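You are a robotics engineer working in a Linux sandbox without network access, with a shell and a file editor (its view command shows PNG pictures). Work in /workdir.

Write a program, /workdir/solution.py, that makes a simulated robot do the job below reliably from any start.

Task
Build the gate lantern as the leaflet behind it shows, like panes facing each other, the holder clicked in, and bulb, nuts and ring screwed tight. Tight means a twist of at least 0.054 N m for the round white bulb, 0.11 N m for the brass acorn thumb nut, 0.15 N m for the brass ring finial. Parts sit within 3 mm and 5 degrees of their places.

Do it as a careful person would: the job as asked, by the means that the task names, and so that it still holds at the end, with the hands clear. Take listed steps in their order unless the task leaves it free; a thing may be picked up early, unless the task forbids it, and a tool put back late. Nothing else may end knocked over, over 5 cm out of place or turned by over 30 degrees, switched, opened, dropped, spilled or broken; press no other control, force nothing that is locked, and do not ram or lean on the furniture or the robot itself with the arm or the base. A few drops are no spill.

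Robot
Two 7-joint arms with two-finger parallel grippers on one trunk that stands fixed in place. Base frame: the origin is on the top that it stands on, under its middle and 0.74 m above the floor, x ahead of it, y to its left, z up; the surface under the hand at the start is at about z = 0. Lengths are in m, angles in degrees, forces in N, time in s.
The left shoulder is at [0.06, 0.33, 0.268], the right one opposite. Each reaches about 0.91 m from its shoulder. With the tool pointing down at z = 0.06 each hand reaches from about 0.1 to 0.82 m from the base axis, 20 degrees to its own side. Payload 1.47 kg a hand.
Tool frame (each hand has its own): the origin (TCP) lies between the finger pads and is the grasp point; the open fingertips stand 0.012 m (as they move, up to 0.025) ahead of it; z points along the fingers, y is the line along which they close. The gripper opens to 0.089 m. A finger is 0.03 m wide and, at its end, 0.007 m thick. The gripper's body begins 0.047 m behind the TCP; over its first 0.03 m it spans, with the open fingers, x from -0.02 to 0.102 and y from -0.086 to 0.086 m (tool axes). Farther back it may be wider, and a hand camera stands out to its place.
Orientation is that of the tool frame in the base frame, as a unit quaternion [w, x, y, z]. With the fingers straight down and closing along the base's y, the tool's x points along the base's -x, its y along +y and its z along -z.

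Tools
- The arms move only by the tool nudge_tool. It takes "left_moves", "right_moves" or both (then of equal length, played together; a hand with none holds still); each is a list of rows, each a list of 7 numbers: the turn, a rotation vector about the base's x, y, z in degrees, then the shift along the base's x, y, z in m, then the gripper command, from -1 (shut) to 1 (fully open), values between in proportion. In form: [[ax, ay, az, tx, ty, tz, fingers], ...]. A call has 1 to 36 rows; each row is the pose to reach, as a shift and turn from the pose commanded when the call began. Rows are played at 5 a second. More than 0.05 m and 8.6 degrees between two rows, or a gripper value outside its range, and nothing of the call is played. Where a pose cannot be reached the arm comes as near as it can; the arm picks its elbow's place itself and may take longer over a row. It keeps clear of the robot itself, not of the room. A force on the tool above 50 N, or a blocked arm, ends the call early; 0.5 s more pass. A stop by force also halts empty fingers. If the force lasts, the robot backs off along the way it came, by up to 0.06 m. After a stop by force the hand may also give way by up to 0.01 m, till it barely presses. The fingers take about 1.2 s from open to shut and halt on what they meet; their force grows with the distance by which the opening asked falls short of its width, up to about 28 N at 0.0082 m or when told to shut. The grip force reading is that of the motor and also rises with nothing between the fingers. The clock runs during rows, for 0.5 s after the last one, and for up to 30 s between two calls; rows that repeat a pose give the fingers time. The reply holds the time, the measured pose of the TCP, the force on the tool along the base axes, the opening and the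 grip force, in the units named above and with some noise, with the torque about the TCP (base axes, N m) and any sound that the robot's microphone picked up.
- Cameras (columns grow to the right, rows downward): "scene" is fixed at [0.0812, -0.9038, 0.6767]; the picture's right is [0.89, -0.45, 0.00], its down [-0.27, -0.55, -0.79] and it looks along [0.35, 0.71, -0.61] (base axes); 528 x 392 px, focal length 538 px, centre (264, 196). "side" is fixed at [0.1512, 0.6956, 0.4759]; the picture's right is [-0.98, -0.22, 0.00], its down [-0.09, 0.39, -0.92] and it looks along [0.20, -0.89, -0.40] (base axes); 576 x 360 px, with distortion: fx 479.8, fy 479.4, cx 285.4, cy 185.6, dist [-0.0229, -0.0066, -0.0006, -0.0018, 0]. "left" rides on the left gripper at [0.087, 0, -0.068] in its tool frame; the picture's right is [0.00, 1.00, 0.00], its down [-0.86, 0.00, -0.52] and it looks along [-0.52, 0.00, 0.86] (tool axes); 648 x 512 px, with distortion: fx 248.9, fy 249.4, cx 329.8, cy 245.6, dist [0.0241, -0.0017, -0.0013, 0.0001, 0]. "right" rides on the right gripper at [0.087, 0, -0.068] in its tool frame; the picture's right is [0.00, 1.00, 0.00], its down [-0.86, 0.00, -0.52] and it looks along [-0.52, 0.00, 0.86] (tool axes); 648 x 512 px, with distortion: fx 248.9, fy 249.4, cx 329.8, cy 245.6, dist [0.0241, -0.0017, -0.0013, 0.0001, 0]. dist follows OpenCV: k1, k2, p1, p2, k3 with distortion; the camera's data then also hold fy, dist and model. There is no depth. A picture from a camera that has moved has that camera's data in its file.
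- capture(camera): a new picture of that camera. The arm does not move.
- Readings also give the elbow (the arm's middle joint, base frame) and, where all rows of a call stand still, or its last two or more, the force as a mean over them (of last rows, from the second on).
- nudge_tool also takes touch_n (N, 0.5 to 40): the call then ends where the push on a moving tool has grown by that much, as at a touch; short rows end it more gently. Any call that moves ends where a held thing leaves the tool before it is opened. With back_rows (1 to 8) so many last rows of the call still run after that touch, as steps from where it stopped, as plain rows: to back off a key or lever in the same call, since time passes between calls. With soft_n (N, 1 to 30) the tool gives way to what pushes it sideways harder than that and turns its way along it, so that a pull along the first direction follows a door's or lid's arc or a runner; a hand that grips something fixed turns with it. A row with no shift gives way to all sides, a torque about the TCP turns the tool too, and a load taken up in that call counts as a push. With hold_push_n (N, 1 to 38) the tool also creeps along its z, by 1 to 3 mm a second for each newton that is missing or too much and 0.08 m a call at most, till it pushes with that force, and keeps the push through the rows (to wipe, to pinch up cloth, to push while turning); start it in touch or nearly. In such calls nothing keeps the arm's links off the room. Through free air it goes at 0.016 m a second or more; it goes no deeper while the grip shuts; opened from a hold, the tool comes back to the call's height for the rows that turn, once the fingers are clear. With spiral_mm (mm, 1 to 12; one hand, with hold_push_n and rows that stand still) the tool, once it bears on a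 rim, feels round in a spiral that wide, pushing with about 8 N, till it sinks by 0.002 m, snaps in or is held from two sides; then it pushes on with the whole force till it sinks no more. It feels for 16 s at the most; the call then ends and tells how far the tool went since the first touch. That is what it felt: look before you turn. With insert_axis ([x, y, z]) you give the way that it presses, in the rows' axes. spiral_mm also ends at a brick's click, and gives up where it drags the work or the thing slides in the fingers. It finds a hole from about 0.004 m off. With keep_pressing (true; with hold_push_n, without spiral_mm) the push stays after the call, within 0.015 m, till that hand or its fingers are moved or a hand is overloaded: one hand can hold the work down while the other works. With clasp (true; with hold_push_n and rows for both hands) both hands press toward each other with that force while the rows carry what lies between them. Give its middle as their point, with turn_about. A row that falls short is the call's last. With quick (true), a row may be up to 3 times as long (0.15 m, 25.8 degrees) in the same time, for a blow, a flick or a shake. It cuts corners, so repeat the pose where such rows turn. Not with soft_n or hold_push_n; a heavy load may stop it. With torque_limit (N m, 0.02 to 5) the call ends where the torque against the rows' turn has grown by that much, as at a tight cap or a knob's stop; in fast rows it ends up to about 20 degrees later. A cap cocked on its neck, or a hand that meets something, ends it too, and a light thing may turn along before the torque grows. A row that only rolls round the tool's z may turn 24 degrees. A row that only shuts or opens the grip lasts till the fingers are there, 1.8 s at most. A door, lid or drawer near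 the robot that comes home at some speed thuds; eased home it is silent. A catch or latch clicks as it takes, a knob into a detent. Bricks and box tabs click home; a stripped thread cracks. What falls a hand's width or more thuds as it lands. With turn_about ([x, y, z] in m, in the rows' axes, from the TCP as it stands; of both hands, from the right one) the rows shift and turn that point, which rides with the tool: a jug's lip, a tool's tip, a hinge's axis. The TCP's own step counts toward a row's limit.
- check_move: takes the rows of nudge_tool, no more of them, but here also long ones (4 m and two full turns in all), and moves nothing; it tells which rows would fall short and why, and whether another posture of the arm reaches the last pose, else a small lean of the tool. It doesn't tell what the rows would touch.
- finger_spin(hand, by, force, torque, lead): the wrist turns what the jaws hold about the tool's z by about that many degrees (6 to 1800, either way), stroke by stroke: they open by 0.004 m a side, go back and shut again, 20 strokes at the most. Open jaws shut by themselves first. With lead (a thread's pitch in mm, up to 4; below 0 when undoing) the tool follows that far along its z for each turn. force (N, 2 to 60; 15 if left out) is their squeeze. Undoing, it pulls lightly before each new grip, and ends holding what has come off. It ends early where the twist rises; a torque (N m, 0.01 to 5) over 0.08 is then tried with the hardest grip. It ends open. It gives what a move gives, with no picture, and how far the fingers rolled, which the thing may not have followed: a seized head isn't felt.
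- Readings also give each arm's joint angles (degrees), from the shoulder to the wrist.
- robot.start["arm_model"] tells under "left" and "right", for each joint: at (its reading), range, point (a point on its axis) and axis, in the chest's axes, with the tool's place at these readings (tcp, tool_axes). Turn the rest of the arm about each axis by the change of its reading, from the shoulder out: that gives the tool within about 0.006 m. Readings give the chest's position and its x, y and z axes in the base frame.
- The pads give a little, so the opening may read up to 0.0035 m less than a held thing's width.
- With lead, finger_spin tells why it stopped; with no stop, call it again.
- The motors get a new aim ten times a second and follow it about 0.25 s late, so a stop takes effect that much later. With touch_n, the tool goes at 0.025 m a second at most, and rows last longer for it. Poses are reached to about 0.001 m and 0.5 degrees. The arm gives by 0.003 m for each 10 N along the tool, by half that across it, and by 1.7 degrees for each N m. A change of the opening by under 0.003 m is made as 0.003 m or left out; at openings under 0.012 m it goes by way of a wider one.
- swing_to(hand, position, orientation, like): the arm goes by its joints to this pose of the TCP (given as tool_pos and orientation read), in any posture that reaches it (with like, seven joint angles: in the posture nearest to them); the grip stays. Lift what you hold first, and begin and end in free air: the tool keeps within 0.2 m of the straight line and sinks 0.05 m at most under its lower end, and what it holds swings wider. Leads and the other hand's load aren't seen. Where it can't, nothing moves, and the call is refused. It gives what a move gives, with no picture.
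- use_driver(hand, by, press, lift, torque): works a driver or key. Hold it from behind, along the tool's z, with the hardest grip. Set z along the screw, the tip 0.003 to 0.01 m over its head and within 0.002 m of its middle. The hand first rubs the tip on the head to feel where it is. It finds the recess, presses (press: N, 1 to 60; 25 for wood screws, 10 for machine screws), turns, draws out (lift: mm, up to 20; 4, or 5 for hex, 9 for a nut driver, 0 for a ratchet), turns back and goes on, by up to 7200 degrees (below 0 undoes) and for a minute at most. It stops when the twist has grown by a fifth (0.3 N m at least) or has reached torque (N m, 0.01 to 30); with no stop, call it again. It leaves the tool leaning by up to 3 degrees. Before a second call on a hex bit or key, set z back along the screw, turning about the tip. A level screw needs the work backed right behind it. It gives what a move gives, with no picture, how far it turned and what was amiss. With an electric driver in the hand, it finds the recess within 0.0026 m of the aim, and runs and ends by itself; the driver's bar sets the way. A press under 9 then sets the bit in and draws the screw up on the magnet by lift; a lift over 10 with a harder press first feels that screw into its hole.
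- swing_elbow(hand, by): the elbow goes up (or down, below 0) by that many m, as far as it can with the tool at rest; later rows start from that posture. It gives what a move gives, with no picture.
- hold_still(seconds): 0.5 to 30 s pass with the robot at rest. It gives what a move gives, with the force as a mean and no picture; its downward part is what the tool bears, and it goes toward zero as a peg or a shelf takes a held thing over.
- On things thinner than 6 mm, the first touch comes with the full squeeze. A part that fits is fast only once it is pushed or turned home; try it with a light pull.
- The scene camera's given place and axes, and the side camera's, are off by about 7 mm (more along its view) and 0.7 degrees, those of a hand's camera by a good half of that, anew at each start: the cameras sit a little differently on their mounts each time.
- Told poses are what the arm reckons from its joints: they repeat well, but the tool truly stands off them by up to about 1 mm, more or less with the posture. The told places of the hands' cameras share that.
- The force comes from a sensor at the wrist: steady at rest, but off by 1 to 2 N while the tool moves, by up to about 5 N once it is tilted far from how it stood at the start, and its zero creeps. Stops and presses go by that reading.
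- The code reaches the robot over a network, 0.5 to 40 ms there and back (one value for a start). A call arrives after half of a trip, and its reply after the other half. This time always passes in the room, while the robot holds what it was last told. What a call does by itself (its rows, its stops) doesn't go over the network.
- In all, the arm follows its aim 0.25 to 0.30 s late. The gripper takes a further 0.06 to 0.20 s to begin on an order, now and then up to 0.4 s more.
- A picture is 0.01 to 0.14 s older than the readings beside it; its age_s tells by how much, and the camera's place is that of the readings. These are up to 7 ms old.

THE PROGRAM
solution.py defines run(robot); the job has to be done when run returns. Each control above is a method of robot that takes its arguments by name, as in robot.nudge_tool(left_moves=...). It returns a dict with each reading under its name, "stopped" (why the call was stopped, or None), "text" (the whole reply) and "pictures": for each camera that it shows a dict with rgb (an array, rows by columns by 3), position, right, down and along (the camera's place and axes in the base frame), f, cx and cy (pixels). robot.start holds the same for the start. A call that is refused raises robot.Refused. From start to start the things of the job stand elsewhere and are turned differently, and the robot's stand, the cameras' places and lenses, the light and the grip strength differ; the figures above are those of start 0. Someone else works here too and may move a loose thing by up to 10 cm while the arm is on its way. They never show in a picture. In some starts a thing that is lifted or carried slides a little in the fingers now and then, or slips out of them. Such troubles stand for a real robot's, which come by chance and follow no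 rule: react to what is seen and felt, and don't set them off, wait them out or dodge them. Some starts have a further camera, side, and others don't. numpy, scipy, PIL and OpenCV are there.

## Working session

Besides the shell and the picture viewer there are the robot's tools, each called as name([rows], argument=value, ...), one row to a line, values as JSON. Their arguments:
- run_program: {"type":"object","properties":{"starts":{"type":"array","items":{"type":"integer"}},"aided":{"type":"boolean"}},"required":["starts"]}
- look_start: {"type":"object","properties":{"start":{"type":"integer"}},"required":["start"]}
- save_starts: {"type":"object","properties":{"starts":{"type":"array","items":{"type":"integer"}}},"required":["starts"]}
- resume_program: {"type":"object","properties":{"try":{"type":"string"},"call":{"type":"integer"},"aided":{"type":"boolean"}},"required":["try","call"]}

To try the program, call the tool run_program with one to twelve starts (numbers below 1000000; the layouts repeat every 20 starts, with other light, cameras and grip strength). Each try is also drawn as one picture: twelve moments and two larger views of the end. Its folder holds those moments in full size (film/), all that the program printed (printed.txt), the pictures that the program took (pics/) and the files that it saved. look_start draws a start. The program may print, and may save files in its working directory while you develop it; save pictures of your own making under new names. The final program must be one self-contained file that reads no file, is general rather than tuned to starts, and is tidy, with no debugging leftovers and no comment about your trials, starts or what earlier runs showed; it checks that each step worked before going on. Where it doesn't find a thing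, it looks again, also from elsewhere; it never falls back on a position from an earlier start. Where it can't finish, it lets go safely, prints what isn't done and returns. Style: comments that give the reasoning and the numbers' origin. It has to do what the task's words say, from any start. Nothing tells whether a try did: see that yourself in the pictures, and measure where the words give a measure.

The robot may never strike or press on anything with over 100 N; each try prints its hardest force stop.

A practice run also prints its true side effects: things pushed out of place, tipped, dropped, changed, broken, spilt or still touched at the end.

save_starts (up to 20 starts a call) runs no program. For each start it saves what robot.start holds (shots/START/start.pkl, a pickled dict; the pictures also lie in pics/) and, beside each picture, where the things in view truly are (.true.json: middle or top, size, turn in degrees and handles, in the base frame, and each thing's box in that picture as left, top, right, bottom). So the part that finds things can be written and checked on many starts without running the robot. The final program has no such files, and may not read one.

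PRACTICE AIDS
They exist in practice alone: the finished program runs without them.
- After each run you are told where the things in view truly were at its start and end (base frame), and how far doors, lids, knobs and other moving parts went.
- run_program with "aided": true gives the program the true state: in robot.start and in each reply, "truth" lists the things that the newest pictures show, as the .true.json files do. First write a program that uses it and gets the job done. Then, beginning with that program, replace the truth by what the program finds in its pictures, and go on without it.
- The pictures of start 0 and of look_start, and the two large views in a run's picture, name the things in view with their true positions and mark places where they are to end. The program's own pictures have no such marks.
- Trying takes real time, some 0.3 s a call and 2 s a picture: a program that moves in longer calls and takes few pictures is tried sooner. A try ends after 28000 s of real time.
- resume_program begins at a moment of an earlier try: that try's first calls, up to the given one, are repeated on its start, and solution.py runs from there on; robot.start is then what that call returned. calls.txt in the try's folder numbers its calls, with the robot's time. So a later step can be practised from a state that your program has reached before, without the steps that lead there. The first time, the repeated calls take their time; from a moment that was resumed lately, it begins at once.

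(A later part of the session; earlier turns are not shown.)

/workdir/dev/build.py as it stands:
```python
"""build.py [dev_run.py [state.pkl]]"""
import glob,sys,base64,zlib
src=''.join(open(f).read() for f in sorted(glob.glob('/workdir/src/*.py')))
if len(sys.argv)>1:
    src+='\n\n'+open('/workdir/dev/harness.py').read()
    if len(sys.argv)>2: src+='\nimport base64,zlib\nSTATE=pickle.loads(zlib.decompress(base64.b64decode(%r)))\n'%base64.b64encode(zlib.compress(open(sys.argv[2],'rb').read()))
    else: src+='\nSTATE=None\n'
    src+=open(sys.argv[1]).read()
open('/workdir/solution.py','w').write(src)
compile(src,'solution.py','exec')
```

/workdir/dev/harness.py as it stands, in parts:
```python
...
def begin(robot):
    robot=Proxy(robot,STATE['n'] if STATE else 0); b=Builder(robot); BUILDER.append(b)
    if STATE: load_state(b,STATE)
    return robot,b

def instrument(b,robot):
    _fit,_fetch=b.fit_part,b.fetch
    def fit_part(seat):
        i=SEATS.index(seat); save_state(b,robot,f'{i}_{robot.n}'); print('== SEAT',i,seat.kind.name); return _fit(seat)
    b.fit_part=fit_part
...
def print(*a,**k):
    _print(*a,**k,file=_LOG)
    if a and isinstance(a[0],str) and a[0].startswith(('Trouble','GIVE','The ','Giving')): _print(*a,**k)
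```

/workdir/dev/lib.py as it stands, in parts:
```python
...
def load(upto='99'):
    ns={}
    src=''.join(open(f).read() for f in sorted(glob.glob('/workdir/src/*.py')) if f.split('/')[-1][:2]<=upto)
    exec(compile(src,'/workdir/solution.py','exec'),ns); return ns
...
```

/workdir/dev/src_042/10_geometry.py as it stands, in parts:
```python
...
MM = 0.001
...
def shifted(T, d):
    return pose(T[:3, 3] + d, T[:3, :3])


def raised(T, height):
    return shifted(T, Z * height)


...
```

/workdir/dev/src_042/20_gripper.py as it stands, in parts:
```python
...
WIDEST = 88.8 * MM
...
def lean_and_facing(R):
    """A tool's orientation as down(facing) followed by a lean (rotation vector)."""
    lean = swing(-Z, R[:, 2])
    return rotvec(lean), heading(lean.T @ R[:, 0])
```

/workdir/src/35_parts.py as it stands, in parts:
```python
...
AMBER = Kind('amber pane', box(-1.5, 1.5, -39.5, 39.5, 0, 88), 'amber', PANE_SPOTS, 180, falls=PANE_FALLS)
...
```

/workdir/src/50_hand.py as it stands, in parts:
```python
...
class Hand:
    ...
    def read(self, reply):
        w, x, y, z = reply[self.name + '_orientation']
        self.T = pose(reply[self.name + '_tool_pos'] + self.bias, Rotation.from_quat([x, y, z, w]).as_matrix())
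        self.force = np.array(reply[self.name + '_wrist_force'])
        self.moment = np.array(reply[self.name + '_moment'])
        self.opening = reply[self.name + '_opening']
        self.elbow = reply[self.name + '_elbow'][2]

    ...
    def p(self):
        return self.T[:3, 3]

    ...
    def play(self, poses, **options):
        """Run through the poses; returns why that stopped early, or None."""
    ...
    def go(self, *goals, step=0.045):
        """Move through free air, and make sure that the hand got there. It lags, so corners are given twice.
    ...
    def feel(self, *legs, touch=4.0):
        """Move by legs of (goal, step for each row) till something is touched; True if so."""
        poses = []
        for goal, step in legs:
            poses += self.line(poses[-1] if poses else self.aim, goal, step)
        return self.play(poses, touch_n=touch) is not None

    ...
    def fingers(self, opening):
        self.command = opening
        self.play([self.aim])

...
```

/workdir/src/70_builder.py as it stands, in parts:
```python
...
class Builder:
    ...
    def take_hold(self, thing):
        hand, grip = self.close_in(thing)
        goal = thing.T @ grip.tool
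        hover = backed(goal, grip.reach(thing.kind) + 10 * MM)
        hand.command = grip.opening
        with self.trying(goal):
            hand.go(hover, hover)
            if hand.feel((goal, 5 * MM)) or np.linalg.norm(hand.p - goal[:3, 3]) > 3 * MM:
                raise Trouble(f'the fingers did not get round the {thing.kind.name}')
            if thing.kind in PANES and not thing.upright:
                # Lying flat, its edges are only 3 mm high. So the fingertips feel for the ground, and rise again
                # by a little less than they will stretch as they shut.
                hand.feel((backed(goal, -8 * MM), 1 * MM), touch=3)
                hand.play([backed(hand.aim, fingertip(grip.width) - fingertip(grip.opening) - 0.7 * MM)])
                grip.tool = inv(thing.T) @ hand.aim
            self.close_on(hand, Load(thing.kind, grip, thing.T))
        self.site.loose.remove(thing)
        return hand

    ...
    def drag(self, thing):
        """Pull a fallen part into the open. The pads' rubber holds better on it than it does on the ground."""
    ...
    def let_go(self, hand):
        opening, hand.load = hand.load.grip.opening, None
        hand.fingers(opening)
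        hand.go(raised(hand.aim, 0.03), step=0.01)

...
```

resume_program(try="043_start80", call=310, aided=true)

```text
start 80: the program ran to its end; ended at 761 s after 123 calls; force stops 0; side effects: none; picture: runs/046_start80/film.png
truly, at the start (base frame, m): silver cone reflector middle [0.335, -0.02, 0.032], turned -90.0 degrees; grooved corner post middle [0.255, 0.055, 0.06], turned -90.0 degrees; amber pane middle [0.255, 0.145, 0.056], turned -90.0 degrees; grooved corner post middle [0.325, 0.055, 0.06], turned -90.0 degrees; opal pane middle [0.325, 0.145, 0.056], turned -90.0 degrees; grooved corner post middle [0.395, 0.055, 0.06], turned -90.0 degrees; amber pane middle [0.395, 0.145, 0.056], turned -90.0 degrees; grooved corner post middle [0.465, 0.055, 0.06], turned -90.0 degrees; opal pane middle [0.465, 0.145, 0.056], turned -90.0 degrees; square top frame middle [0.345, -0.32, 0.031], turned -90.0 degrees; copper lantern roof middle [0.474, -0.364, 0.047], turned -96.0 degrees; black rain disc middle [0.34, -0.445, 0.027], turned -90.0 degrees; ivory lamp holder middle [0.255, -0.03, 0.035], turned -90.0 degrees; round white bulb middle [0.415, -0.025, 0.049], turned -90.0 degrees; brass acorn thumb nut middle [0.245, -0.28, 0.021], turned -90.0 degrees; brass acorn thumb nut middle [0.245, -0.335, 0.021], turned -90.0 degrees
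truly, at the end (base frame, m): silver cone reflector middle [0.35, -0.155, 0.05], turned -30.0 degrees; grooved corner post middle [0.396, -0.109, 0.078], turned -89.0 degrees; amber pane middle [0.35, -0.11, 0.08], turned 0.0 degrees; grooved corner post middle [0.304, -0.109, 0.078], turned -179.0 degrees; opal pane middle [0.325, 0.145, 0.056], turned -90.0 degrees; grooved corner post middle [0.396, -0.201, 0.078], turned -90.0 degrees; amber pane middle [0.287, -0.046, 0.014], turned -88.0 degrees; grooved corner post middle [0.304, -0.201, 0.078], turned -90.0 degrees; opal pane middle [0.465, 0.145, 0.056], turned -90.0 degrees; square top frame middle [0.345, -0.32, 0.031], turned -90.0 degrees; copper lantern roof middle [0.474, -0.364, 0.047], turned -96.0 degrees; black rain disc middle [0.34, -0.445, 0.027], turned -90.0 degrees; ivory lamp holder middle [0.35, -0.155, 0.053], turned -91.0 degrees; round white bulb middle [0.35, -0.154, 0.095], turned 80.0 degrees; brass acorn thumb nut middle [0.245, -0.28, 0.021], turned -90.0 degrees; brass acorn thumb nut middle [0.245, -0.335, 0.021], turned -90.0 degrees
Trouble the amber pane could not be grasped, and had to be dragged
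The grip [-13.3   0.   30.5] 0.0793
The grip [-13.6  -0.4  30.8] 0.0793
Trouble-DROP amber pane tool [ 0.27  -0.028  0.044] foot z 0.031
Trouble the amber pane slipped out of the fingers
The grip [-13.3  -0.2  24.1] 0.0793
The grip [-13.   -0.1  24.9] 0.0793
Trouble-DROP amber pane tool [ 0.265 -0.034  0.043] foot z 0.03
Trouble the amber pane slipped out of the fingers
The grip [-13.7   0.4  21.3] 0.0793
Trouble-DROP amber pane tool [ 0.261 -0.034  0.041] foot z 0.028
Trouble the amber pane slipped out of the fingers
The grip [-13.7  -0.6  18.3] 0.0793
Trouble-DROP amber pane tool [ 0.26  -0.041  0.043] foot z 0.03
Trouble the amber pane slipped out of the fingers
```

```bash
cd /workdir; python - <<'EOF'
import re
L=open('runs/046_start80/log.txt').read().split('\n')
keep=set()
for i,l in enumerate(L):
    if re.search('The grip',l): keep|=set(range(i-3,i+3))
for i in sorted(keep):
    if i<len(L): print(re.sub(r' j=\[.*?\] ez=\S+','',L[i])[:180])
EOF
```

```text
   [360] t=651.1 nudge l 9 {'touch_n': 3} p=[269.9, -27.7, 24.8] F=[0.2, 0.4, 0.3] Mz=0.0 w=88.7/0.1 stopped in row 9: TOUCH
   [361] t=651.8 nudge l 1  p=[269.4, -27.6, 28.0] F=[0.0, -0.3, -0.4] Mz=0.0 w=88.7/0.1 
   [362] t=653.2 nudge l 1  p=[269.6, -27.3, 28.5] F=[0.6, 0.9, 1.5] Mz=0.0 w=79.3/23.0 
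The grip [-13.3   0.   30.5] 0.0793
   [363] t=654.6 nudge l 4  p=[270.2, -27.5, 58.1] F=[0.0, 0.4, -0.3] Mz=0.0 w=79.3/22.8 
   [364] t=655.7 nudge l 3  p=[270.0, -27.9, 38.2] F=[0.3, 0.6, -0.3] Mz=0.01 w=79.3/21.7 
   [372] t=668.7 nudge l 9 {'touch_n': 3} p=[270.3, -27.8, 24.5] F=[0.3, 0.7, 0.5] Mz=0.0 w=88.7/0.0 stopped in row 9: TOUCH
   [373] t=669.5 nudge l 1  p=[270.2, -27.8, 27.5] F=[0.4, 0.0, -0.3] Mz=0.0 w=88.7/0.2 
   [374] t=670.7 nudge l 1  p=[270.3, -27.9, 28.3] F=[0.5, 1.3, 2.5] Mz=-0.01 w=79.3/22.9 
The grip [-13.6  -0.4  30.8] 0.0793
   [375] t=671.5 nudge l 4  p=[270.0, -27.7, 44.6] F=[-0.2, 0.1, -0.1] Mz=0.01 w=70.0/0.2 stopped in row 3: the held thing left the tool; the commanded pose is now the measured one
Trouble-DROP amber pane tool [ 0.27  -0.028  0.044] foot z 0.031
   [386] t=690.5 nudge l 9 {'touch_n': 3} p=[264.3, -34.0, 24.5] F=[0.2, -0.1, 0.6] Mz=0.0 w=88.7/0.0 stopped in row 9: TOUCH
   [387] t=691.3 nudge l 1  p=[264.2, -32.8, 27.7] F=[0.3, -0.1, 0.0] Mz=0.0 w=88.7/0.0 
   [388] t=692.5 nudge l 1  p=[264.4, -33.7, 28.6] F=[0.2, 1.4, 2.7] Mz=-0.02 w=79.3/23.0 
The grip [-13.3  -0.2  24.1] 0.0793
   [389] t=693.8 nudge l 4  p=[263.5, -33.3, 57.6] F=[0.0, -0.2, -0.5] Mz=0.01 w=79.3/21.7 
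    FELL [([0.35, -0.11, 0.08], 0.0, 0), ([0.285, -0.032, 0.042], -89.0, 90)]
   [398] t=707.6 nudge l 9 {'touch_n': 3} p=[265.1, -34.1, 24.3] F=[0.0, -0.1, 0.5] Mz=0.01 w=88.7/0.0 stopped in row 8: TOUCH
   [399] t=708.4 nudge l 1  p=[265.0, -33.9, 27.6] F=[0.4, 0.1, -0.1] Mz=0.0 w=88.7/0.1 
   [400] t=709.5 nudge l 1  p=[265.1, -34.0, 28.4] F=[0.7, 1.3, 2.2] Mz=-0.01 w=79.3/22.7 
The grip [-13.   -0.1  24.9] 0.0793
   [401] t=710.4 nudge l 4  p=[264.9, -33.4, 43.7] F=[0.4, -0.3, -0.5] Mz=0.01 w=70.0/0.1 stopped in row 3: the held thing left the tool; the commanded pose is now the measured one
Trouble-DROP amber pane tool [ 0.265 -0.034  0.043] foot z 0.03
   [412] t=729.2 nudge l 9 {'touch_n': 3} p=[261.6, -34.1, 24.8] F=[0.3, 0.2, 0.2] Mz=0.01 w=88.7/0.0 stopped in row 9: TOUCH
   [413] t=730.0 nudge l 1  p=[261.7, -33.9, 28.0] F=[0.0, -0.2, -0.1] Mz=0.01 w=88.7/0.0 
   [414] t=731.3 nudge l 1  p=[261.5, -33.7, 28.6] F=[0.4, 1.2, 1.8] Mz=-0.01 w=79.3/22.8 
The grip [-13.7   0.4  21.3] 0.0793
   [415] t=732.1 nudge l 4  p=[260.9, -33.6, 42.1] F=[0.2, 0.1, -0.2] Mz=0.0 w=70.0/0.1 stopped in row 3: the held thing left the tool; the commanded pose is now the measured one
    FELL [([0.35, -0.11, 0.08], 0.0, 0), ([0.286, -0.039, 0.014], -88.0, 90)]
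   [426] t=751.6 nudge l 9 {'touch_n': 3} p=[260.0, -40.8, 24.8] F=[0.3, -0.3, 0.1] Mz=0.01 w=88.7/0.0 stopped in row 8: TOUCH
   [427] t=752.3 nudge l 1  p=[260.3, -40.5, 27.8] F=[0.0, 0.1, -0.3] Mz=0.01 w=88.7/0.0 
   [428] t=753.7 nudge l 1  p=[260.2, -40.7, 28.3] F=[0.4, 0.9, 2.1] Mz=-0.01 w=79.3/23.3 
The grip [-13.7  -0.6  18.3] 0.0793
   [429] t=754.5 nudge l 4  p=[260.2, -40.6, 44.0] F=[0.2, -0.3, 0.3] Mz=0.01 w=70.0/0.0 stopped in row 3: the held thing left the tool; the commanded pose is now the measured one
    FELL [([0.35, -0.11, 0.08], 0.0, 0), ([0.287, -0.046, 0.014], -88.0, 90)]
```

```bash
cd /workdir; cat > dev/r11.py <<'EOF'
def run(robot):
    """repeated lifts of a flat pane"""
    robot,b=begin(robot); instrument(b,robot)
    t=[t for t in b.site.loose if t.kind is AMBER][0]
    w0=b.site.ways_out
    b.site.ways_out=lambda t:[w for w in w0(t) if np.linalg.norm(w)<0.06]
    try: b.drag(t)
    except Trouble as e: print('Trouble',e)
    hand=b.hands[1]; hand.aim=hand.T; hand.go(raised(hand.aim,0.02))
    t.T=shifted(t.T,[-0.0416,0.0173,0])
    for k,sq in enumerate((3,3,3,4.5,4.5,4.5,2,2)):
        hand.squeeze=lambda w: hand.fingers(w-sq*MM)
        try:
            hand=b.take_hold(t); b.site.loose.append(t)
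            print('The grip',sq,(hand.load.grip.tool[:3,3]/MM).round(1),hand.opening,hand.reply['left_grasp_force'],hand.force)
            hand.load.grip.width+=2*MM+(sq<3)*MM
            hand.go(raised(hand.aim,0.03),step=0.008); hand.go(raised(hand.aim,0.02),raised(hand.aim,-0.02))
            print('The lift',hand.opening,hand.reply['left_grasp_force'],[(x['centre'],x['tilt']) for x in robot.capture(camera='left')['truth'] if 'amber' in x['name']])
            hand.feel((raised(hand.aim,-0.015),1.5*MM),touch=3); b.let_go(hand)
        except Trouble as e: print('Trouble',e); hand.load=None; hand.aim=hand.T; hand.fingers(WIDEST)
        b.misses=[]
EOF
python dev/build.py dev/r11.py runs/043_start80/state_8_310.pkl
```

```text
(no output)
```

resume_program(try="043_start80", call=310, aided=true)

```text
start 80: the program ran to its end; ended at 656 s after 80 calls; force stops 0; side effects: none; picture: runs/047_start80/film.png
truly, at the start (base frame, m): silver cone reflector middle [0.335, -0.02, 0.032], turned -90.0 degrees; grooved corner post middle [0.255, 0.055, 0.06], turned -90.0 degrees; amber pane middle [0.255, 0.145, 0.056], turned -90.0 degrees; grooved corner post middle [0.325, 0.055, 0.06], turned -90.0 degrees; opal pane middle [0.325, 0.145, 0.056], turned -90.0 degrees; grooved corner post middle [0.395, 0.055, 0.06], turned -90.0 degrees; amber pane middle [0.395, 0.145, 0.056], turned -90.0 degrees; grooved corner post middle [0.465, 0.055, 0.06], turned -90.0 degrees; opal pane middle [0.465, 0.145, 0.056], turned -90.0 degrees; square top frame middle [0.345, -0.32, 0.031], turned -90.0 degrees; copper lantern roof middle [0.474, -0.364, 0.047], turned -96.0 degrees; black rain disc middle [0.34, -0.445, 0.027], turned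 -90.0 degrees; ivory lamp holder middle [0.255, -0.03, 0.035], turned -90.0 degrees; round white bulb middle [0.415, -0.025, 0.049], turned -90.0 degrees; brass acorn thumb nut middle [0.245, -0.28, 0.021], turned -90.0 degrees; brass acorn thumb nut middle [0.245, -0.335, 0.021], turned -90.0 degrees
truly, at the end (base frame, m): silver cone reflector middle [0.35, -0.155, 0.05], turned -30.0 degrees; grooved corner post middle [0.396, -0.109, 0.078], turned -89.0 degrees; amber pane middle [0.35, -0.11, 0.08], turned 0.0 degrees; grooved corner post middle [0.304, -0.109, 0.078], turned -179.0 degrees; opal pane middle [0.325, 0.145, 0.056], turned -90.0 degrees; grooved corner post middle [0.396, -0.201, 0.078], turned -90.0 degrees; amber pane middle [0.285, -0.025, 0.014], turned -88.0 degrees; grooved corner post middle [0.304, -0.201, 0.078], turned -90.0 degrees; opal pane middle [0.465, 0.145, 0.056], turned -90.0 degrees; square top frame middle [0.345, -0.32, 0.031], turned -90.0 degrees; copper lantern roof middle [0.474, -0.364, 0.047], turned -96.0 degrees; black rain disc middle [0.34, -0.445, 0.027], turned -90.0 degrees; ivory lamp holder middle [0.35, -0.155, 0.053], turned -91.0 degrees; round white bulb middle [0.35, -0.154, 0.095], turned 80.0 degrees; brass acorn thumb nut middle [0.245, -0.28, 0.021], turned -90.0 degrees; brass acorn thumb nut middle [0.245, -0.335, 0.021], turned -90.0 degrees
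Trouble the amber pane could not be grasped, and had to be dragged
The grip 3 [-13.5  -0.8  33.4] 0.0793 7.8 [-0.4 -1.4  2.4]
Trouble-DROP amber pane tool [ 0.271 -0.023  0.049] foot z 0.036
Trouble the amber pane slipped out of the fingers
The grip 3 [-14.1   0.1  32.7] 0.0793 8.2 [0.1 0.8 1.7]
Trouble-DROP amber pane tool [ 0.271 -0.021  0.047] foot z 0.033
Trouble the amber pane slipped out of the fingers
The grip 3 [-14.3   0.1  32.6] 0.0775 4.6 [-0.1  1.2  5.2]
Trouble-DROP amber pane tool [ 0.27  -0.021  0.046] foot z 0.032
Trouble the amber pane slipped out of the fingers
The grip 4.5 [-14.   -0.5  33.3] 0.0772 8.4 [-0.2  1.5  6.7]
Trouble-DROP amber pane tool [ 0.272 -0.023  0.047] foot z 0.032
Trouble the amber pane slipped out of the fingers
The grip 4.5 [-13.9  -0.3  33. ] 0.0793 12.7 [-0.4  1.1  3.3]
Trouble-DROP amber pane tool [ 0.272 -0.024  0.045] foot z 0.031
Trouble the amber pane slipped out of the fingers
The grip 4.5 [-13.8  -0.3  30.5] 0.0793 13.0 [-0.6  1.3  3.6]
Trouble-DROP amber pane tool [ 0.269 -0.024  0.044] foot z 0.03
Trouble the amber pane slipped out of the fingers
The grip 2 [-14.2  -0.2  26.8] 0.0793 5.3 [-0.1  0.3  2.6]
Trouble-DROP amber pane tool [ 0.267 -0.028  0.049] foot z 0.035
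Trouble the amber pane slipped out of the fingers
The grip 2 [-13.9   0.3  29.2] 0.0793 6.3 [0.  0.5 2.4]
Trouble-DROP amber pane tool [ 0.269 -0.027  0.047] foot z 0.033
Trouble the amber pane slipped out of the fingers
```

```bash
cd /workdir; sed -i 's/fingertip(grip.opening) - 0.7 \* MM/fingertip(grip.opening) - PRESS[0] * MM/' src/70_builder.py; cat > dev/r11.py <<'EOF'
PRESS=[0.7]
def run(robot):
    """repeated lifts of a flat pane"""
    robot,b=begin(robot); instrument(b,robot)
    t=[t for t in b.site.loose if t.kind is AMBER][0]
    w0=b.site.ways_out
    b.site.ways_out=lambda t:[w for w in w0(t) if np.linalg.norm(w)<0.06]
    try: b.drag(t)
    except Trouble as e: print('Trouble',e)
    hand=b.hands[1]; hand.aim=hand.T; hand.go(raised(hand.aim,0.02))
    t.T=shifted(t.T,[-0.0416,0.0173,0])
    for k,sq in enumerate((3.7,3.7,3.7,3.7,2.2,2.2,2.2,5.2,5.2)):
        PRESS[0]=sq
        try:
            hand=b.take_hold(t); b.site.loose.append(t)
            print('The grip',sq,(hand.load.grip.tool[:3,3]/MM).round(1),hand.opening,hand.reply['left_grasp_force'],hand.force,hand.moment,lean_and_facing(hand.T[:3,:3])[0].round(2),hand.T[:3,1].round(2))
            hand.go(raised(hand.aim,0.03),step=0.008); hand.go(raised(hand.aim,0.02),raised(hand.aim,-0.02))
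            print('The lift',hand.opening,hand.reply['left_grasp_force'],hand.p.round(4),[(x['centre'],x['tilt']) for x in robot.capture(camera='left')['truth'] if 'amber' in x['name']][1:])
            hand.feel((raised(hand.aim,-0.015),1.5*MM),touch=3); b.let_go(hand)
        except Trouble as e: print('Trouble',e); hand.load=None; hand.aim=hand.T; hand.fingers(WIDEST)
        b.misses=[]
EOF
python dev/build.py dev/r11.py runs/043_start80/state_8_310.pkl
```

```text
(no output)
```

resume_program(try="043_start80", call=310, aided=true)

```text
start 80: the program ran to its end; ended at 675 s after 94 calls; force stops 0; side effects: none; picture: runs/048_start80/film.png
truly, at the start (base frame, m): silver cone reflector middle [0.335, -0.02, 0.032], turned -90.0 degrees; grooved corner post middle [0.255, 0.055, 0.06], turned -90.0 degrees; amber pane middle [0.255, 0.145, 0.056], turned -90.0 degrees; grooved corner post middle [0.325, 0.055, 0.06], turned -90.0 degrees; opal pane middle [0.325, 0.145, 0.056], turned -90.0 degrees; grooved corner post middle [0.395, 0.055, 0.06], turned -90.0 degrees; amber pane middle [0.395, 0.145, 0.056], turned -90.0 degrees; grooved corner post middle [0.465, 0.055, 0.06], turned -90.0 degrees; opal pane middle [0.465, 0.145, 0.056], turned -90.0 degrees; square top frame middle [0.345, -0.32, 0.031], turned -90.0 degrees; copper lantern roof middle [0.474, -0.364, 0.047], turned -96.0 degrees; black rain disc middle [0.34, -0.445, 0.027], turned -90.0 degrees; ivory lamp holder middle [0.255, -0.03, 0.035], turned -90.0 degrees; round white bulb middle [0.415, -0.025, 0.049], turned -90.0 degrees; brass acorn thumb nut middle [0.245, -0.28, 0.021], turned -90.0 degrees; brass acorn thumb nut middle [0.245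, -0.335, 0.021], turned -90.0 degrees
truly, at the end (base frame, m): silver cone reflector middle [0.35, -0.155, 0.05], turned -30.0 degrees; grooved corner post middle [0.396, -0.109, 0.078], turned -89.0 degrees; amber pane middle [0.35, -0.11, 0.08], turned 0.0 degrees; grooved corner post middle [0.304, -0.11, 0.078], turned -179.0 degrees; opal pane middle [0.325, 0.145, 0.056], turned -90.0 degrees; grooved corner post middle [0.396, -0.201, 0.078], turned -90.0 degrees; amber pane middle [0.284, -0.047, 0.014], turned -89.0 degrees; grooved corner post middle [0.304, -0.201, 0.078], turned -90.0 degrees; opal pane middle [0.465, 0.145, 0.056], turned -90.0 degrees; square top frame middle [0.345, -0.32, 0.031], turned -90.0 degrees; copper lantern roof middle [0.474, -0.364, 0.047], turned -96.0 degrees; black rain disc middle [0.34, -0.445, 0.027], turned -90.0 degrees; ivory lamp holder middle [0.35, -0.155, 0.053], turned -91.0 degrees; round white bulb middle [0.35, -0.155, 0.095], turned 80.0 degrees; brass acorn thumb nut middle [0.245, -0.28, 0.021], turned -90.0 degrees; brass acorn thumb nut middle [0.245, -0.335, 0.021], turned -90.0 degrees
Trouble the amber pane could not be grasped, and had to be dragged
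The grip 3.7 [-10.5  -0.4  32.8] 0.0793 23.6 [-1.5  1.6 10.8] [0.18 0.03 0.02] [-0.11 -0.    0.  ] [ 0. -1.  0.]
Trouble-DROP amber pane tool [ 0.271 -0.022  0.044] foot z 0.033
Trouble the amber pane slipped out of the fingers
The grip 3.7 [-10.7  -0.5  33.4] 0.0793 23.6 [-1.5  2.4 10.9] [0.22 0.01 0.04] [-0.11 -0.    0.  ] [ 0.01 -1.    0.  ]
Trouble-DROP amber pane tool [ 0.271 -0.023  0.044] foot z 0.034
Trouble the amber pane slipped out of the fingers
The grip 3.7 [-11.   -0.3  33.1] 0.0793 23.1 [-1.8  3.6 11.4] [ 0.42 -0.02  0.08] [-0.23 -0.    0.  ] [ 0. -1.  0.]
Trouble-DROP amber pane tool [ 0.271 -0.029  0.044] foot z 0.033
Trouble the amber pane slipped out of the fingers
The grip 3.7 [-10.6  -0.2  36. ] 0.0793 23.9 [-1.4  1.3 10. ] [0.14 0.04 0.  ] [-0.11 -0.    0.  ] [ 0. -1.  0.]
Trouble-DROP amber pane tool [ 0.273 -0.026  0.034] foot z 0.023
Trouble-SLIDE amber pane [0.4 8.5 4.6] tilt 90 foot z 0.023
Trouble the amber pane slipped out of the fingers
The grip 2.2 [-12.2  -0.1  32.6] 0.0793 22.8 [-1.   1.6  7.3] [0.08 0.   0.02] [-0.11 -0.    0.  ] [ 0.01 -1.    0.  ]
Trouble-DROP amber pane tool [ 0.269 -0.03   0.043] foot z 0.031
Trouble the amber pane slipped out of the fingers
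The grip 2.2 [-13.   -0.2  23.6] 0.0793 23.1 [-0.1  4.2  7.6] [0.23 0.06 0.01] [-0.23 -0.    0.  ] [ 0.01 -1.    0.  ]
The lift 0.0793 21.5 [ 0.2605 -0.0381  0.0358] [([0.282, -0.036, 0.021], 90)]
Trouble the fingers did not close on the amber pane
The grip 5.2 [-9.9 -0.4 23.9] 0.0793 24.7 [-2.6  2.5 13.6] [ 0.13  0.08 -0.02] [-0.11 -0.    0.  ] [ 0.01 -1.    0.  ]
Trouble-DROP amber pane tool [ 0.262 -0.039  0.045] foot z 0.035
Trouble the amber pane slipped out of the fingers
The grip 5.2 [-9.5 -0.9 11.7] 0.0793 23.1 [-2.1  1.9 16. ] [ 0.1   0.06 -0.01] [-0.11 -0.    0.  ] [ 0.02 -1.    0.  ]
Trouble-DROP amber pane tool [ 0.249 -0.046  0.045] foot z 0.035
Trouble the amber pane slipped out of the fingers
```

```bash
cd /workdir; cat > dev/r11.py <<'EOF'
PRESS=[1.2]
def run(robot):
    """repeated lifts of a flat pane"""
    robot,b=begin(robot); instrument(b,robot)
    t=[t for t in b.site.loose if t.kind is AMBER][0]
    w0=b.site.ways_out
    b.site.ways_out=lambda t:[w for w in w0(t) if np.linalg.norm(w)<0.06]
    try: b.drag(t)
    except Trouble as e: print('Trouble',e)
    hand=b.hands[1]; hand.aim=hand.T; hand.go(raised(hand.aim,0.02))
    t.T=shifted(t.T,[-0.0416,0.0173,0])
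    for k in range(5):
        try:
            hand=b.take_hold(t); b.site.loose.append(t)
            print('The grip',(hand.load.grip.tool[:3,3]/MM).round(1),hand.opening,hand.reply['left_grasp_force'],hand.force,hand.moment)
            for i in range(5):
                hand.play([raised(hand.aim,1.2*MM)])
                print('The lift',hand.opening,hand.reply['left_grasp_force'],hand.p.round(4),hand.force,[(x['centre'],x['tilt']) for x in hand.reply['truth'] if 'amber' in x['name']][1:])
            hand.go(raised(hand.aim,0.03),step=0.008); hand.go(raised(hand.aim,-0.026))
            hand.feel((raised(hand.aim,-0.015),1.5*MM),touch=3); b.let_go(hand)
        except Trouble as e: print('Trouble',e); hand.load=None; hand.aim=hand.T; hand.fingers(WIDEST)
        b.misses=[]
EOF
python dev/build.py dev/r11.py runs/043_start80/state_8_310.pkl
```

```text
(no output)
```

resume_program(try="043_start80", call=310, aided=true)

```text
start 80: the program ran to its end; ended at 635 s after 70 calls; force stops 1, the hardest at 50 N; side effects: none; picture: runs/049_start80/film.png
truly, at the start (base frame, m): silver cone reflector middle [0.335, -0.02, 0.032], turned -90.0 degrees; grooved corner post middle [0.255, 0.055, 0.06], turned -90.0 degrees; amber pane middle [0.255, 0.145, 0.056], turned -90.0 degrees; grooved corner post middle [0.325, 0.055, 0.06], turned -90.0 degrees; opal pane middle [0.325, 0.145, 0.056], turned -90.0 degrees; grooved corner post middle [0.395, 0.055, 0.06], turned -90.0 degrees; amber pane middle [0.395, 0.145, 0.056], turned -90.0 degrees; grooved corner post middle [0.465, 0.055, 0.06], turned -90.0 degrees; opal pane middle [0.465, 0.145, 0.056], turned -90.0 degrees; square top frame middle [0.345, -0.32, 0.031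], turned -90.0 degrees; copper lantern roof middle [0.474, -0.364, 0.047], turned -96.0 degrees; black rain disc middle [0.34, -0.445, 0.027], turned -90.0 degrees; ivory lamp holder middle [0.255, -0.03, 0.035], turned -90.0 degrees; round white bulb middle [0.415, -0.025, 0.049], turned -90.0 degrees; brass acorn thumb nut middle [0.245, -0.28, 0.021], turned -90.0 degrees; brass acorn thumb nut middle [0.245, -0.335, 0.021], turned -90.0 degrees
truly, at the end (base frame, m): silver cone reflector middle [0.35, -0.155, 0.05], turned -30.0 degrees; grooved corner post middle [0.396, -0.109, 0.078], turned -89.0 degrees; amber pane middle [0.35, -0.11, 0.08], turned 0.0 degrees; grooved corner post middle [0.304, -0.109, 0.078], turned -179.0 degrees; opal pane middle [0.325, 0.145, 0.056], turned -90.0 degrees; grooved corner post middle [0.396, -0.201, 0.078], turned -90.0 degrees; amber pane middle [0.286, -0.034, 0.014], turned -89.0 degrees; grooved corner post middle [0.304, -0.201, 0.078], turned -90.0 degrees; opal pane middle [0.465, 0.145, 0.056], turned -90.0 degrees; square top frame middle [0.345, -0.32, 0.031], turned -90.0 degrees; copper lantern roof middle [0.474, -0.364, 0.047], turned -96.0 degrees; black rain disc middle [0.34, -0.445, 0.027], turned -90.0 degrees; ivory lamp holder middle [0.35, -0.155, 0.053], turned -91.0 degrees; round white bulb middle [0.35, -0.154, 0.095], turned 80.0 degrees; brass acorn thumb nut middle [0.245, -0.28, 0.021], turned -90.0 degrees; brass acorn thumb nut middle [0.245, -0.335, 0.021], turned -90.0 degrees
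Trouble the amber pane could not be grasped, and had to be dragged
The grip [-13.5  -0.1  33.4] 0.0793 23.1 [-0.6 -0.4  4.7] [-0.03  0.03  0.02]
The lift 0.0793 22.8 [ 0.2728 -0.0225  0.0282] [ 0.6 -0.1  0.8] [([0.284, -0.02, 0.014], 90)]
Trouble-SLIDE amber pane [ 0.1 -3.4  5. ] tilt 90 foot z 0.019
Trouble the amber pane slipped out of the fingers
The grip [-13.6  -0.9  33.2] 0.0793 23.0 [-0.6  1.6  4.6] [ 0.19 -0.01  0.04]
The lift 0.0793 23.1 [ 0.2715 -0.0203  0.0283] [ 0.9 -0.3  0.8] [([0.283, -0.018, 0.014], 90)]
Trouble-SLIDE amber pane [0.2 4.2 5.2] tilt 90 foot z 0.019
Trouble the amber pane slipped out of the fingers
The grip [-13.4  -0.2  33.2] 0.0793 23.0 [0.8 2.2 3.8] [0.15 0.05 0.03]
The lift 0.0793 23.5 [ 0.2726 -0.0266  0.028 ] [ 0.7 -0.2  0.2] [([0.284, -0.025, 0.014], 90)]
The lift 0.0793 22.6 [ 0.2722 -0.0268  0.029 ] [ 0.2 -0.1 -0.5] [([0.284, -0.025, 0.014], 90)]
The lift 0.0793 22.6 [ 0.2725 -0.0266  0.0303] [ 0.5 -0.1 -0.4] [([0.284, -0.025, 0.015], 90)]
The lift 0.0793 21.6 [ 0.2727 -0.0266  0.0315] [ 0.1  0.  -0.4] [([0.284, -0.025, 0.016], 90)]
The lift 0.0793 21.9 [ 0.2725 -0.0266  0.0322] [ 0.2 -0.2 -0.4] [([0.284, -0.025, 0.017], 90)]
Trouble-DROP amber pane tool [ 0.272 -0.027  0.034] foot z 0.02
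Trouble-SLIDE amber pane [ 1.  -4.9  3.8] tilt 90 foot z 0.02
Trouble the amber pane slipped out of the fingers
The grip [-13.2  -0.3  33.2] 0.0793 23.1 [-0.5  0.3  4.5] [-0.04  0.04  0.01]
The lift 0.0793 22.9 [ 0.2713 -0.0215  0.028 ] [-0.1  0.   0.9] [([0.284, -0.02, 0.014], 90)]
The lift 0.0793 21.8 [ 0.2713 -0.0226  0.0288] [-0.1  0.1 -0.2] [([0.284, -0.021, 0.014], 90)]
The lift 0.0793 22.2 [ 0.2716 -0.0225  0.0297] [ 0.   0.2 -0.3] [([0.284, -0.021, 0.015], 90)]
The lift 0.0793 22.5 [ 0.2716 -0.0225  0.0308] [-0.4  0.1 -0.5] [([0.284, -0.02, 0.016], 90)]
The lift 0.0793 21.8 [ 0.2714 -0.0225  0.0323] [-0.1 -0.1 -0.4] [([0.284, -0.02, 0.017], 90)]
Trouble-DROP amber pane tool [ 0.272 -0.022  0.036] foot z 0.023
Trouble-SLIDE amber pane [-0.2  7.8  6.9] tilt 90 foot z 0.023
Trouble the amber pane slipped out of the fingers
The grip [-13.8  -0.1  29.8] 0.0793 23.3 [0.2 1.3 4.1] [0.18 0.14 0.  ]
The lift 0.0793 23.0 [ 0.269  -0.0292  0.0281] [0.3 0.2 1.2] [([0.284, -0.027, 0.014], 90)]
Trouble-DROP amber pane tool [ 0.27  -0.031  0.032] foot z 0.018
Trouble-SLIDE amber pane [0.7 5.1 4.3] tilt 90 foot z 0.018
Trouble the amber pane slipped out of the fingers
```

```bash
cd /workdir; sed -i 's/fingertip(grip.opening) - PRESS\[0\] \* MM/fingertip(grip.opening) - 0.7 * MM/' src/70_builder.py; grep -n -B4 -A2 -i "stopped.*force\|50 N" runs/049_start80/log.txt | sed 's/ j=\[.*\] ez=\S*//' | cut -c1-260
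```

```text
20-   [325] t=568.6 nudge l 1  p=[273.2, -22.3, 28.5] F=[-0.6, -0.4, 4.7] Mz=0.02 w=79.3/23.1 
21-The grip [-13.5  -0.1  33.4] 0.0793 23.1 [-0.6 -0.4  4.7] [-0.03  0.03  0.02]
22-   [326] t=569.4 nudge l 1  p=[273.1, -21.6, 28.8] F=[0.6, -0.1, 0.8] Mz=0.03 w=79.3/22.8 
23-The lift 0.0793 22.8 [ 0.2728 -0.0225  0.0282] [ 0.6 -0.1  0.8] [([0.284, -0.02, 0.014], 90)]
24:   [327] t=570.7 nudge l 1  p=[273.0, -23.1, 32.8] F=[1.1, -1.0, 5.7] Mz=0.01 w=71.2/2.7 stops so far: 1, the hardest at 50 N stopped in row 1: the force on the tool passed its limit at 50 N (the readings are from after the stop); the commanded pose is now 
25-Trouble-SLIDE amber pane [ 0.1 -3.4  5. ] tilt 90 foot z 0.019
26-Trouble the amber pane slipped out of the fingers
27:   [328] t=572.9 nudge l 1  p=[272.6, -23.2, 33.6] F=[0.1, 0.0, -0.1] Mz=0.02 w=88.7/0.0 stops so far: 1, the hardest at 50 N
28-  grip left 6.0 0.9 0.02  59 10 [-15.7  -0.   33. ] [-0.  0. -1.] [ 0. -0.  1.]
29:   [329] t=576.1 nudge l 11  p=[271.6, -19.3, 38.7] F=[-0.1, 0.2, -0.1] Mz=0.01 w=88.7/0.0 stops so far: 1, the hardest at 50 N
30-   [330] capture left
31-  seen [-0.6  2.2  0.2] [-0.4 -0.   0.4] 0.81
32-  grip left 6.0 1.1 0.03  60 10 [-15.7  -0.   33. ] [ 0. -0. -1.] [ 0. -0.  1.]
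33:   [331] t=577.8 nudge l 3  p=[272.4, -19.3, 36.9] F=[0.2, -0.1, -0.1] Mz=0.02 w=88.7/0.1 stops so far: 1, the hardest at 50 N
34:   [332] t=578.8 nudge l 2 {'touch_n': 4.0} p=[272.1, -19.7, 28.9] F=[0.3, -0.2, -0.2] Mz=0.02 w=88.7/0.0 stops so far: 1, the hardest at 50 N
35:   [333] t=580.6 nudge l 8 {'touch_n': 3} p=[272.5, -19.7, 24.8] F=[0.1, -0.2, 0.0] Mz=0.02 w=88.7/0.0 stops so far: 1, the hardest at 50 N stopped in row 7: TOUCH
36:   [334] t=581.4 nudge l 1  p=[272.6, -19.5, 26.8] F=[-0.1, 0.0, -0.3] Mz=0.02 w=88.7/0.1 stops so far: 1, the hardest at 50 N
37:   [335] t=582.8 nudge l 1  p=[273.0, -19.5, 28.4] F=[-0.6, 1.6, 4.6] Mz=0.04 w=79.3/23.0 stops so far: 1, the hardest at 50 N
38-The grip [-13.6  -0.9  33.2] 0.0793 23.0 [-0.6  1.6  4.6] [ 0.19 -0.01  0.04]
39:   [336] t=583.5 nudge l 1  p=[272.2, -19.5, 28.7] F=[0.9, -0.3, 0.8] Mz=0.0 w=79.3/23.1 stops so far: 1, the hardest at 50 N
40-The lift 0.0793 23.1 [ 0.2715 -0.0203  0.0283] [ 0.9 -0.3  0.8] [([0.283, -0.018, 0.014], 90)]
41:   [337] t=584.3 nudge l 1  p=[273.0, -21.1, 32.9] F=[0.9, 0.8, 6.7] Mz=0.03 w=71.2/3.0 stops so far: 1, the hardest at 50 N
42-Trouble-SLIDE amber pane [0.2 4.2 5.2] tilt 90 foot z 0.019
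43-Trouble the amber pane slipped out of the fingers
44:   [338] t=586.5 nudge l 1  p=[272.8, -21.0, 33.6] F=[0.2, 0.3, -0.2] Mz=0.02 w=88.7/0.1 stops so far: 1, the hardest at 50 N
45-  grip left 6.0 1.1 0.03  60 10 [-15.7  -0.   33. ] [ 0. -0. -1.] [ 0. -0.  1.]
46:   [339] t=589.7 nudge l 11  p=[271.5, -17.5, 36.0] F=[-0.1, -0.1, 0.1] Mz=0.02 w=88.7/0.0 stops so far: 1, the hardest at 50 N
47:   [340] t=590.5 nudge l 1  p=[272.3, -17.9, 39.1] F=[0.2, 0.3, -0.1] Mz=0.02 w=88.7/0.0 stops so far: 1, the hardest at 50 N
48-   [341] capture left
49-  seen [ 0.7 -6.7  0.1] [-0.4 -0.1  0.2] 0.8
50-  grip left 5.7 0.9 0.03  60 10 [-15.7  -0.   33.1] [ 0.   -0.01 -1.  ] [ 0. -0.  1.]
51:   [342] t=592.2 nudge l 3  p=[273.0, -25.6, 38.1] F=[0.2, 0.1, -0.3] Mz=0.02 w=88.7/0.0 stops so far: 1, the hardest at 50 N
52:   [343] t=593.1 nudge l 2 {'touch_n': 4.0} p=[273.2, -25.3, 30.0] F=[0.4, 0.1, -0.1] Mz=0.02 w=88.7/0.0 stops so far: 1, the hardest at 50 N
53:   [344] t=595.1 nudge l 8 {'touch_n': 3} p=[273.4, -25.3, 25.0] F=[0.2, 0.2, 0.5] Mz=0.02 w=88.7/0.1 stops so far: 1, the hardest at 50 N stopped in row 7: TOUCH
54:   [345] t=595.9 nudge l 1  p=[273.4, -25.4, 27.4] F=[-0.1, 0.2, -0.3] Mz=0.02 w=88.7/0.0 stops so far: 1, the hardest at 50 N
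55:   [346] t=597.0 nudge l 1  p=[273.7, -25.4, 28.5] F=[0.8, 2.2, 3.8] Mz=0.03 w=79.3/23.0 stops so far: 1, the hardest at 50 N
56-The grip [-13.4  -0.2  33.2] 0.0793 23.0 [0.8 2.2 3.8] [0.15 0.05 0.03]
57:   [347] t=597.8 nudge l 1  p=[273.5, -25.6, 28.7] F=[0.7, -0.2, 0.2] Mz=0.01 w=79.3/23.5 stops so far: 1, the hardest at 50 N
58-The lift 0.0793 23.5 [ 0.2726 -0.0266  0.028 ] [ 0.7 -0.2  0.2] [([0.284, -0.025, 0.014], 90)]
59:   [348] t=598.5 nudge l 1  p=[273.1, -25.8, 29.7] F=[0.2, -0.1, -0.5] Mz=0.02 w=79.3/22.6 stops so far: 1, the hardest at 50 N
60-The lift 0.0793 22.6 [ 0.2722 -0.0268  0.029 ] [ 0.2 -0.1 -0.5] [([0.284, -0.025, 0.014], 90)]
61:   [349] t=599.3 nudge l 1  p=[273.4, -25.6, 31.0] F=[0.5, -0.1, -0.4] Mz=0.01 w=79.3/22.6 stops so far: 1, the hardest at 50 N
62-The lift 0.0793 22.6 [ 0.2725 -0.0266  0.0303] [ 0.5 -0.1 -0.4] [([0.284, -0.025, 0.015], 90)]
63:   [350] t=600.1 nudge l 1  p=[273.6, -25.6, 32.2] F=[0.1, 0.0, -0.4] Mz=0.01 w=79.3/21.6 stops so far: 1, the hardest at 50 N
64-The lift 0.0793 21.6 [ 0.2727 -0.0266  0.0315] [ 0.1  0.  -0.4] [([0.284, -0.025, 0.016], 90)]
65:   [351] t=600.8 nudge l 1  p=[273.4, -25.6, 32.9] F=[0.2, -0.2, -0.4] Mz=0.01 w=79.3/21.9 stops so far: 1, the hardest at 50 N
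66-The lift 0.0793 21.9 [ 0.2725 -0.0266  0.0322] [ 0.2 -0.2 -0.4] [([0.284, -0.025, 0.017], 90)]
67:   [352] t=602.2 nudge l 4  p=[273.0, -25.5, 63.2] F=[0.1, 0.0, -0.4] Mz=0.01 w=79.3/21.7 stops so far: 1, the hardest at 50 N
68:   [353] t=602.9 nudge l 1  p=[274.0, -25.2, 37.5] F=[0.1, 0.1, -0.5] Mz=0.01 w=79.3/22.2 stops so far: 1, the hardest at 50 N
69:   [354] t=603.8 nudge l 10 {'touch_n': 3} p=[273.1, -26.1, 34.4] F=[-0.1, -0.2, 0.5] Mz=0.02 w=70.0/0.5 stops so far: 1, the hardest at 50 N stopped in row 3: the held thing left the tool; the commanded pose is now the measured one
70-Trouble-DROP amber pane tool [ 0.272 -0.027  0.034] foot z 0.02
71-Trouble-SLIDE amber pane [ 1.  -4.9  3.8] tilt 90 foot z 0.02
72-Trouble the amber pane slipped out of the fingers
73:   [355] t=604.9 nudge l 1  p=[273.2, -26.1, 34.4] F=[0.1, 0.1, 0.2] Mz=0.01 w=88.7/0.1 stops so far: 1, the hardest at 50 N
74-    FELL [([0.35, -0.11, 0.08], 0.0, 0), ([0.284, -0.02, 0.014], -89.0, 90)]
75-  grip left 5.7 0.9 0.03  60 10 [-15.7  -0.   33.1] [ 0.   -0.01 -1.  ] [ 0. -0.  1.]
76:   [356] t=608.1 nudge l 11  p=[273.3, -25.1, 40.1] F=[-0.1, 0.1, 0.0] Mz=0.01 w=88.7/0.1 stops so far: 1, the hardest at 50 N
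77-   [357] capture left
78-  seen [-0.7  4.  -0.2] [ 0.6  0.  -0.2] 0.85
79-  grip left 6.0 1.3 0.03  60 10 [-15.7  -0.   33. ] [ 0. -0. -1.] [ 0. -0.  1.]
80:   [358] t=610.0 nudge l 3  p=[272.4, -21.0, 37.7] F=[0.0, 0.1, -0.1] Mz=0.01 w=88.7/0.1 stops so far: 1, the hardest at 50 N
81:   [359] t=610.9 nudge l 2 {'touch_n': 4.0} p=[272.2, -21.0, 29.1] F=[0.1, 0.3, 0.3] Mz=0.01 w=88.7/0.1 stops so far: 1, the hardest at 50 N
82:   [360] t=612.9 nudge l 8 {'touch_n': 3} p=[272.6, -21.7, 24.6] F=[-0.1, 0.3, 0.5] Mz=0.02 w=88.7/0.0 stops so far: 1, the hardest at 50 N stopped in row 7: TOUCH
83:   [361] t=613.6 nudge l 1  p=[272.3, -21.4, 26.8] F=[0.0, 0.2, 0.1] Mz=0.01 w=88.7/0.0 stops so far: 1, the hardest at 50 N
84:   [362] t=615.0 nudge l 1  p=[272.4, -21.9, 28.6] F=[-0.5, 0.3, 4.5] Mz=0.01 w=79.3/23.1 stops so far: 1, the hardest at 50 N
85-    FELL [([0.35, -0.11, 0.08], 0.0, 0), ([0.284, -0.021, 0.014], -89.0, 90)]
86-The grip [-13.2  -0.3  33.2] 0.0793 23.1 [-0.5  0.3  4.5] [-0.04  0.04  0.01]
87:   [363] t=615.8 nudge l 1  p=[272.1, -20.6, 28.6] F=[-0.1, 0.0, 0.9] Mz=0.01 w=79.3/22.9 stops so far: 1, the hardest at 50 N
88-The lift 0.0793 22.9 [ 0.2713 -0.0215  0.028 ] [-0.1  0.   0.9] [([0.284, -0.02, 0.014], 90)]
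89:   [364] t=616.5 nudge l 1  p=[272.1, -21.7, 29.4] F=[-0.1, 0.1, -0.2] Mz=0.01 w=79.3/21.8 stops so far: 1, the hardest at 50 N
90-The lift 0.0793 21.8 [ 0.2713 -0.0226  0.0288] [-0.1  0.1 -0.2] [([0.284, -0.021, 0.014], 90)]
91:   [365] t=617.3 nudge l 1  p=[272.4, -21.6, 30.3] F=[0.0, 0.2, -0.3] Mz=0.01 w=79.3/22.2 stops so far: 1, the hardest at 50 N
92-The lift 0.0793 22.2 [ 0.2716 -0.0225  0.0297] [ 0.   0.2 -0.3] [([0.284, -0.021, 0.015], 90)]
93:   [366] t=618.0 nudge l 1  p=[272.4, -21.6, 31.4] F=[-0.4, 0.1, -0.5] Mz=0.0 w=79.3/22.5 stops so far: 1, the hardest at 50 N
94-The lift 0.0793 22.5 [ 0.2716 -0.0225  0.0308] [-0.4  0.1 -0.5] [([0.284, -0.02, 0.016], 90)]
95:   [367] t=618.8 nudge l 1  p=[272.2, -21.6, 32.9] F=[-0.1, -0.1, -0.4] Mz=0.01 w=79.3/21.8 stops so far: 1, the hardest at 50 N
96-The lift 0.0793 21.8 [ 0.2714 -0.0225  0.0323] [-0.1 -0.1 -0.4] [([0.284, -0.02, 0.017], 90)]
97:   [368] t=620.3 nudge l 4  p=[272.5, -21.3, 63.2] F=[-0.3, -0.2, 0.1] Mz=0.01 w=79.3/22.0 stops so far: 1, the hardest at 50 N
98-    FELL [([0.35, -0.11, 0.08], 0.0, 0), ([0.284, -0.02, 0.047], -89.0, 90)]
99:   [369] t=621.0 nudge l 1  p=[272.6, -21.5, 37.1] F=[-0.3, 0.5, 0.0] Mz=0.02 w=70.0/0.2 stops so far: 1, the hardest at 50 N stopped in row 1: the held thing left the tool; the commanded pose is now the measured one
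100-Trouble-DROP amber pane tool [ 0.272 -0.022  0.036] foot z 0.023
101-Trouble-SLIDE amber pane [-0.2  7.8  6.9] tilt 90 foot z 0.023
102-Trouble the amber pane slipped out of the fingers
103:   [370] t=622.2 nudge l 1  p=[272.8, -21.5, 37.2] F=[0.0, 0.0, 0.0] Mz=0.01 w=88.7/0.1 stops so far: 1, the hardest at 50 N
104-    FELL [([0.35, -0.11, 0.08], 0.0, 0), ([0.284, -0.028, 0.014], -89.0, 90)]
105-  grip left 6.0 1.3 0.03  60 10 [-15.7  -0.   33. ] [ 0. -0. -1.] [ 0. -0.  1.]
106:   [371] t=625.5 nudge l 11  p=[272.8, -21.6, 39.5] F=[0.3, 0.2, -0.2] Mz=0.01 w=88.7/0.0 stops so far: 1, the hardest at 50 N
107-   [372] capture left
108-  seen [ 0.6 -7.7  0. ] [-0.4 -0.1  0.2] 0.81
109-  grip left 6.0 0.9 0.03  61 10 [-15.7  -0.   30.1] [ 0.   -0.01 -1.  ] [ 0. -0.  1.]
110:   [373] t=627.2 nudge l 3  p=[269.0, -28.8, 38.2] F=[0.1, 0.2, -0.2] Mz=0.01 w=88.7/0.0 stops so far: 1, the hardest at 50 N
111:   [374] t=628.2 nudge l 2 {'touch_n': 4.0} p=[269.4, -29.0, 29.8] F=[0.1, 0.1, 0.0] Mz=0.02 w=88.7/0.0 stops so far: 1, the hardest at 50 N
112:   [375] t=630.2 nudge l 8 {'touch_n': 3} p=[269.6, -29.2, 25.2] F=[0.2, 0.2, 0.3] Mz=0.0 w=88.7/0.4 stops so far: 1, the hardest at 50 N stopped in row 7: TOUCH
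113:   [376] t=631.0 nudge l 1  p=[269.5, -29.1, 26.9] F=[0.1, 0.1, -0.3] Mz=0.01 w=88.7/0.2 stops so far: 1, the hardest at 50 N
114:   [377] t=632.1 nudge l 1  p=[269.6, -28.4, 28.4] F=[0.2, 1.3, 4.1] Mz=0.0 w=79.3/23.3 stops so far: 1, the hardest at 50 N
115-    FELL [([0.35, -0.11, 0.08], 0.0, 0), ([0.284, -0.027, 0.014], -89.0, 90)]
116-The grip [-13.8  -0.1  29.8] 0.0793 23.3 [0.2 1.3 4.1] [0.18 0.14 0.  ]
117:   [378] t=632.9 nudge l 1  p=[269.6, -28.4, 28.7] F=[0.3, 0.2, 1.2] Mz=0.0 w=79.3/23.0 stops so far: 1, the hardest at 50 N
118-The lift 0.0793 23.0 [ 0.269  -0.0292  0.0281] [0.3 0.2 1.2] [([0.284, -0.027, 0.014], 90)]
119:   [379] t=634.2 nudge l 1  p=[270.8, -30.1, 32.9] F=[0.3, 0.6, 1.2] Mz=0.01 w=70.0/0.4 stops so far: 1, the hardest at 50 N stopped in row 1: the held thing left the tool; the commanded pose is now the measured one
120-Trouble-DROP amber pane tool [ 0.27  -0.031  0.032] foot z 0.018
121-Trouble-SLIDE amber pane [0.7 5.1 4.3] tilt 90 foot z 0.018
122-Trouble the amber pane slipped out of the fingers
123:   [380] t=635.4 nudge l 1  p=[270.9, -30.1, 32.8] F=[0.4, 0.1, -0.1] Mz=0.01 w=88.7/0.0 stops so far: 1, the hardest at 50 N
124-    FELL [([0.35, -0.11, 0.08], 0.0, 0), ([0.286, -0.034, 0.014], -89.0, 90)]
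```

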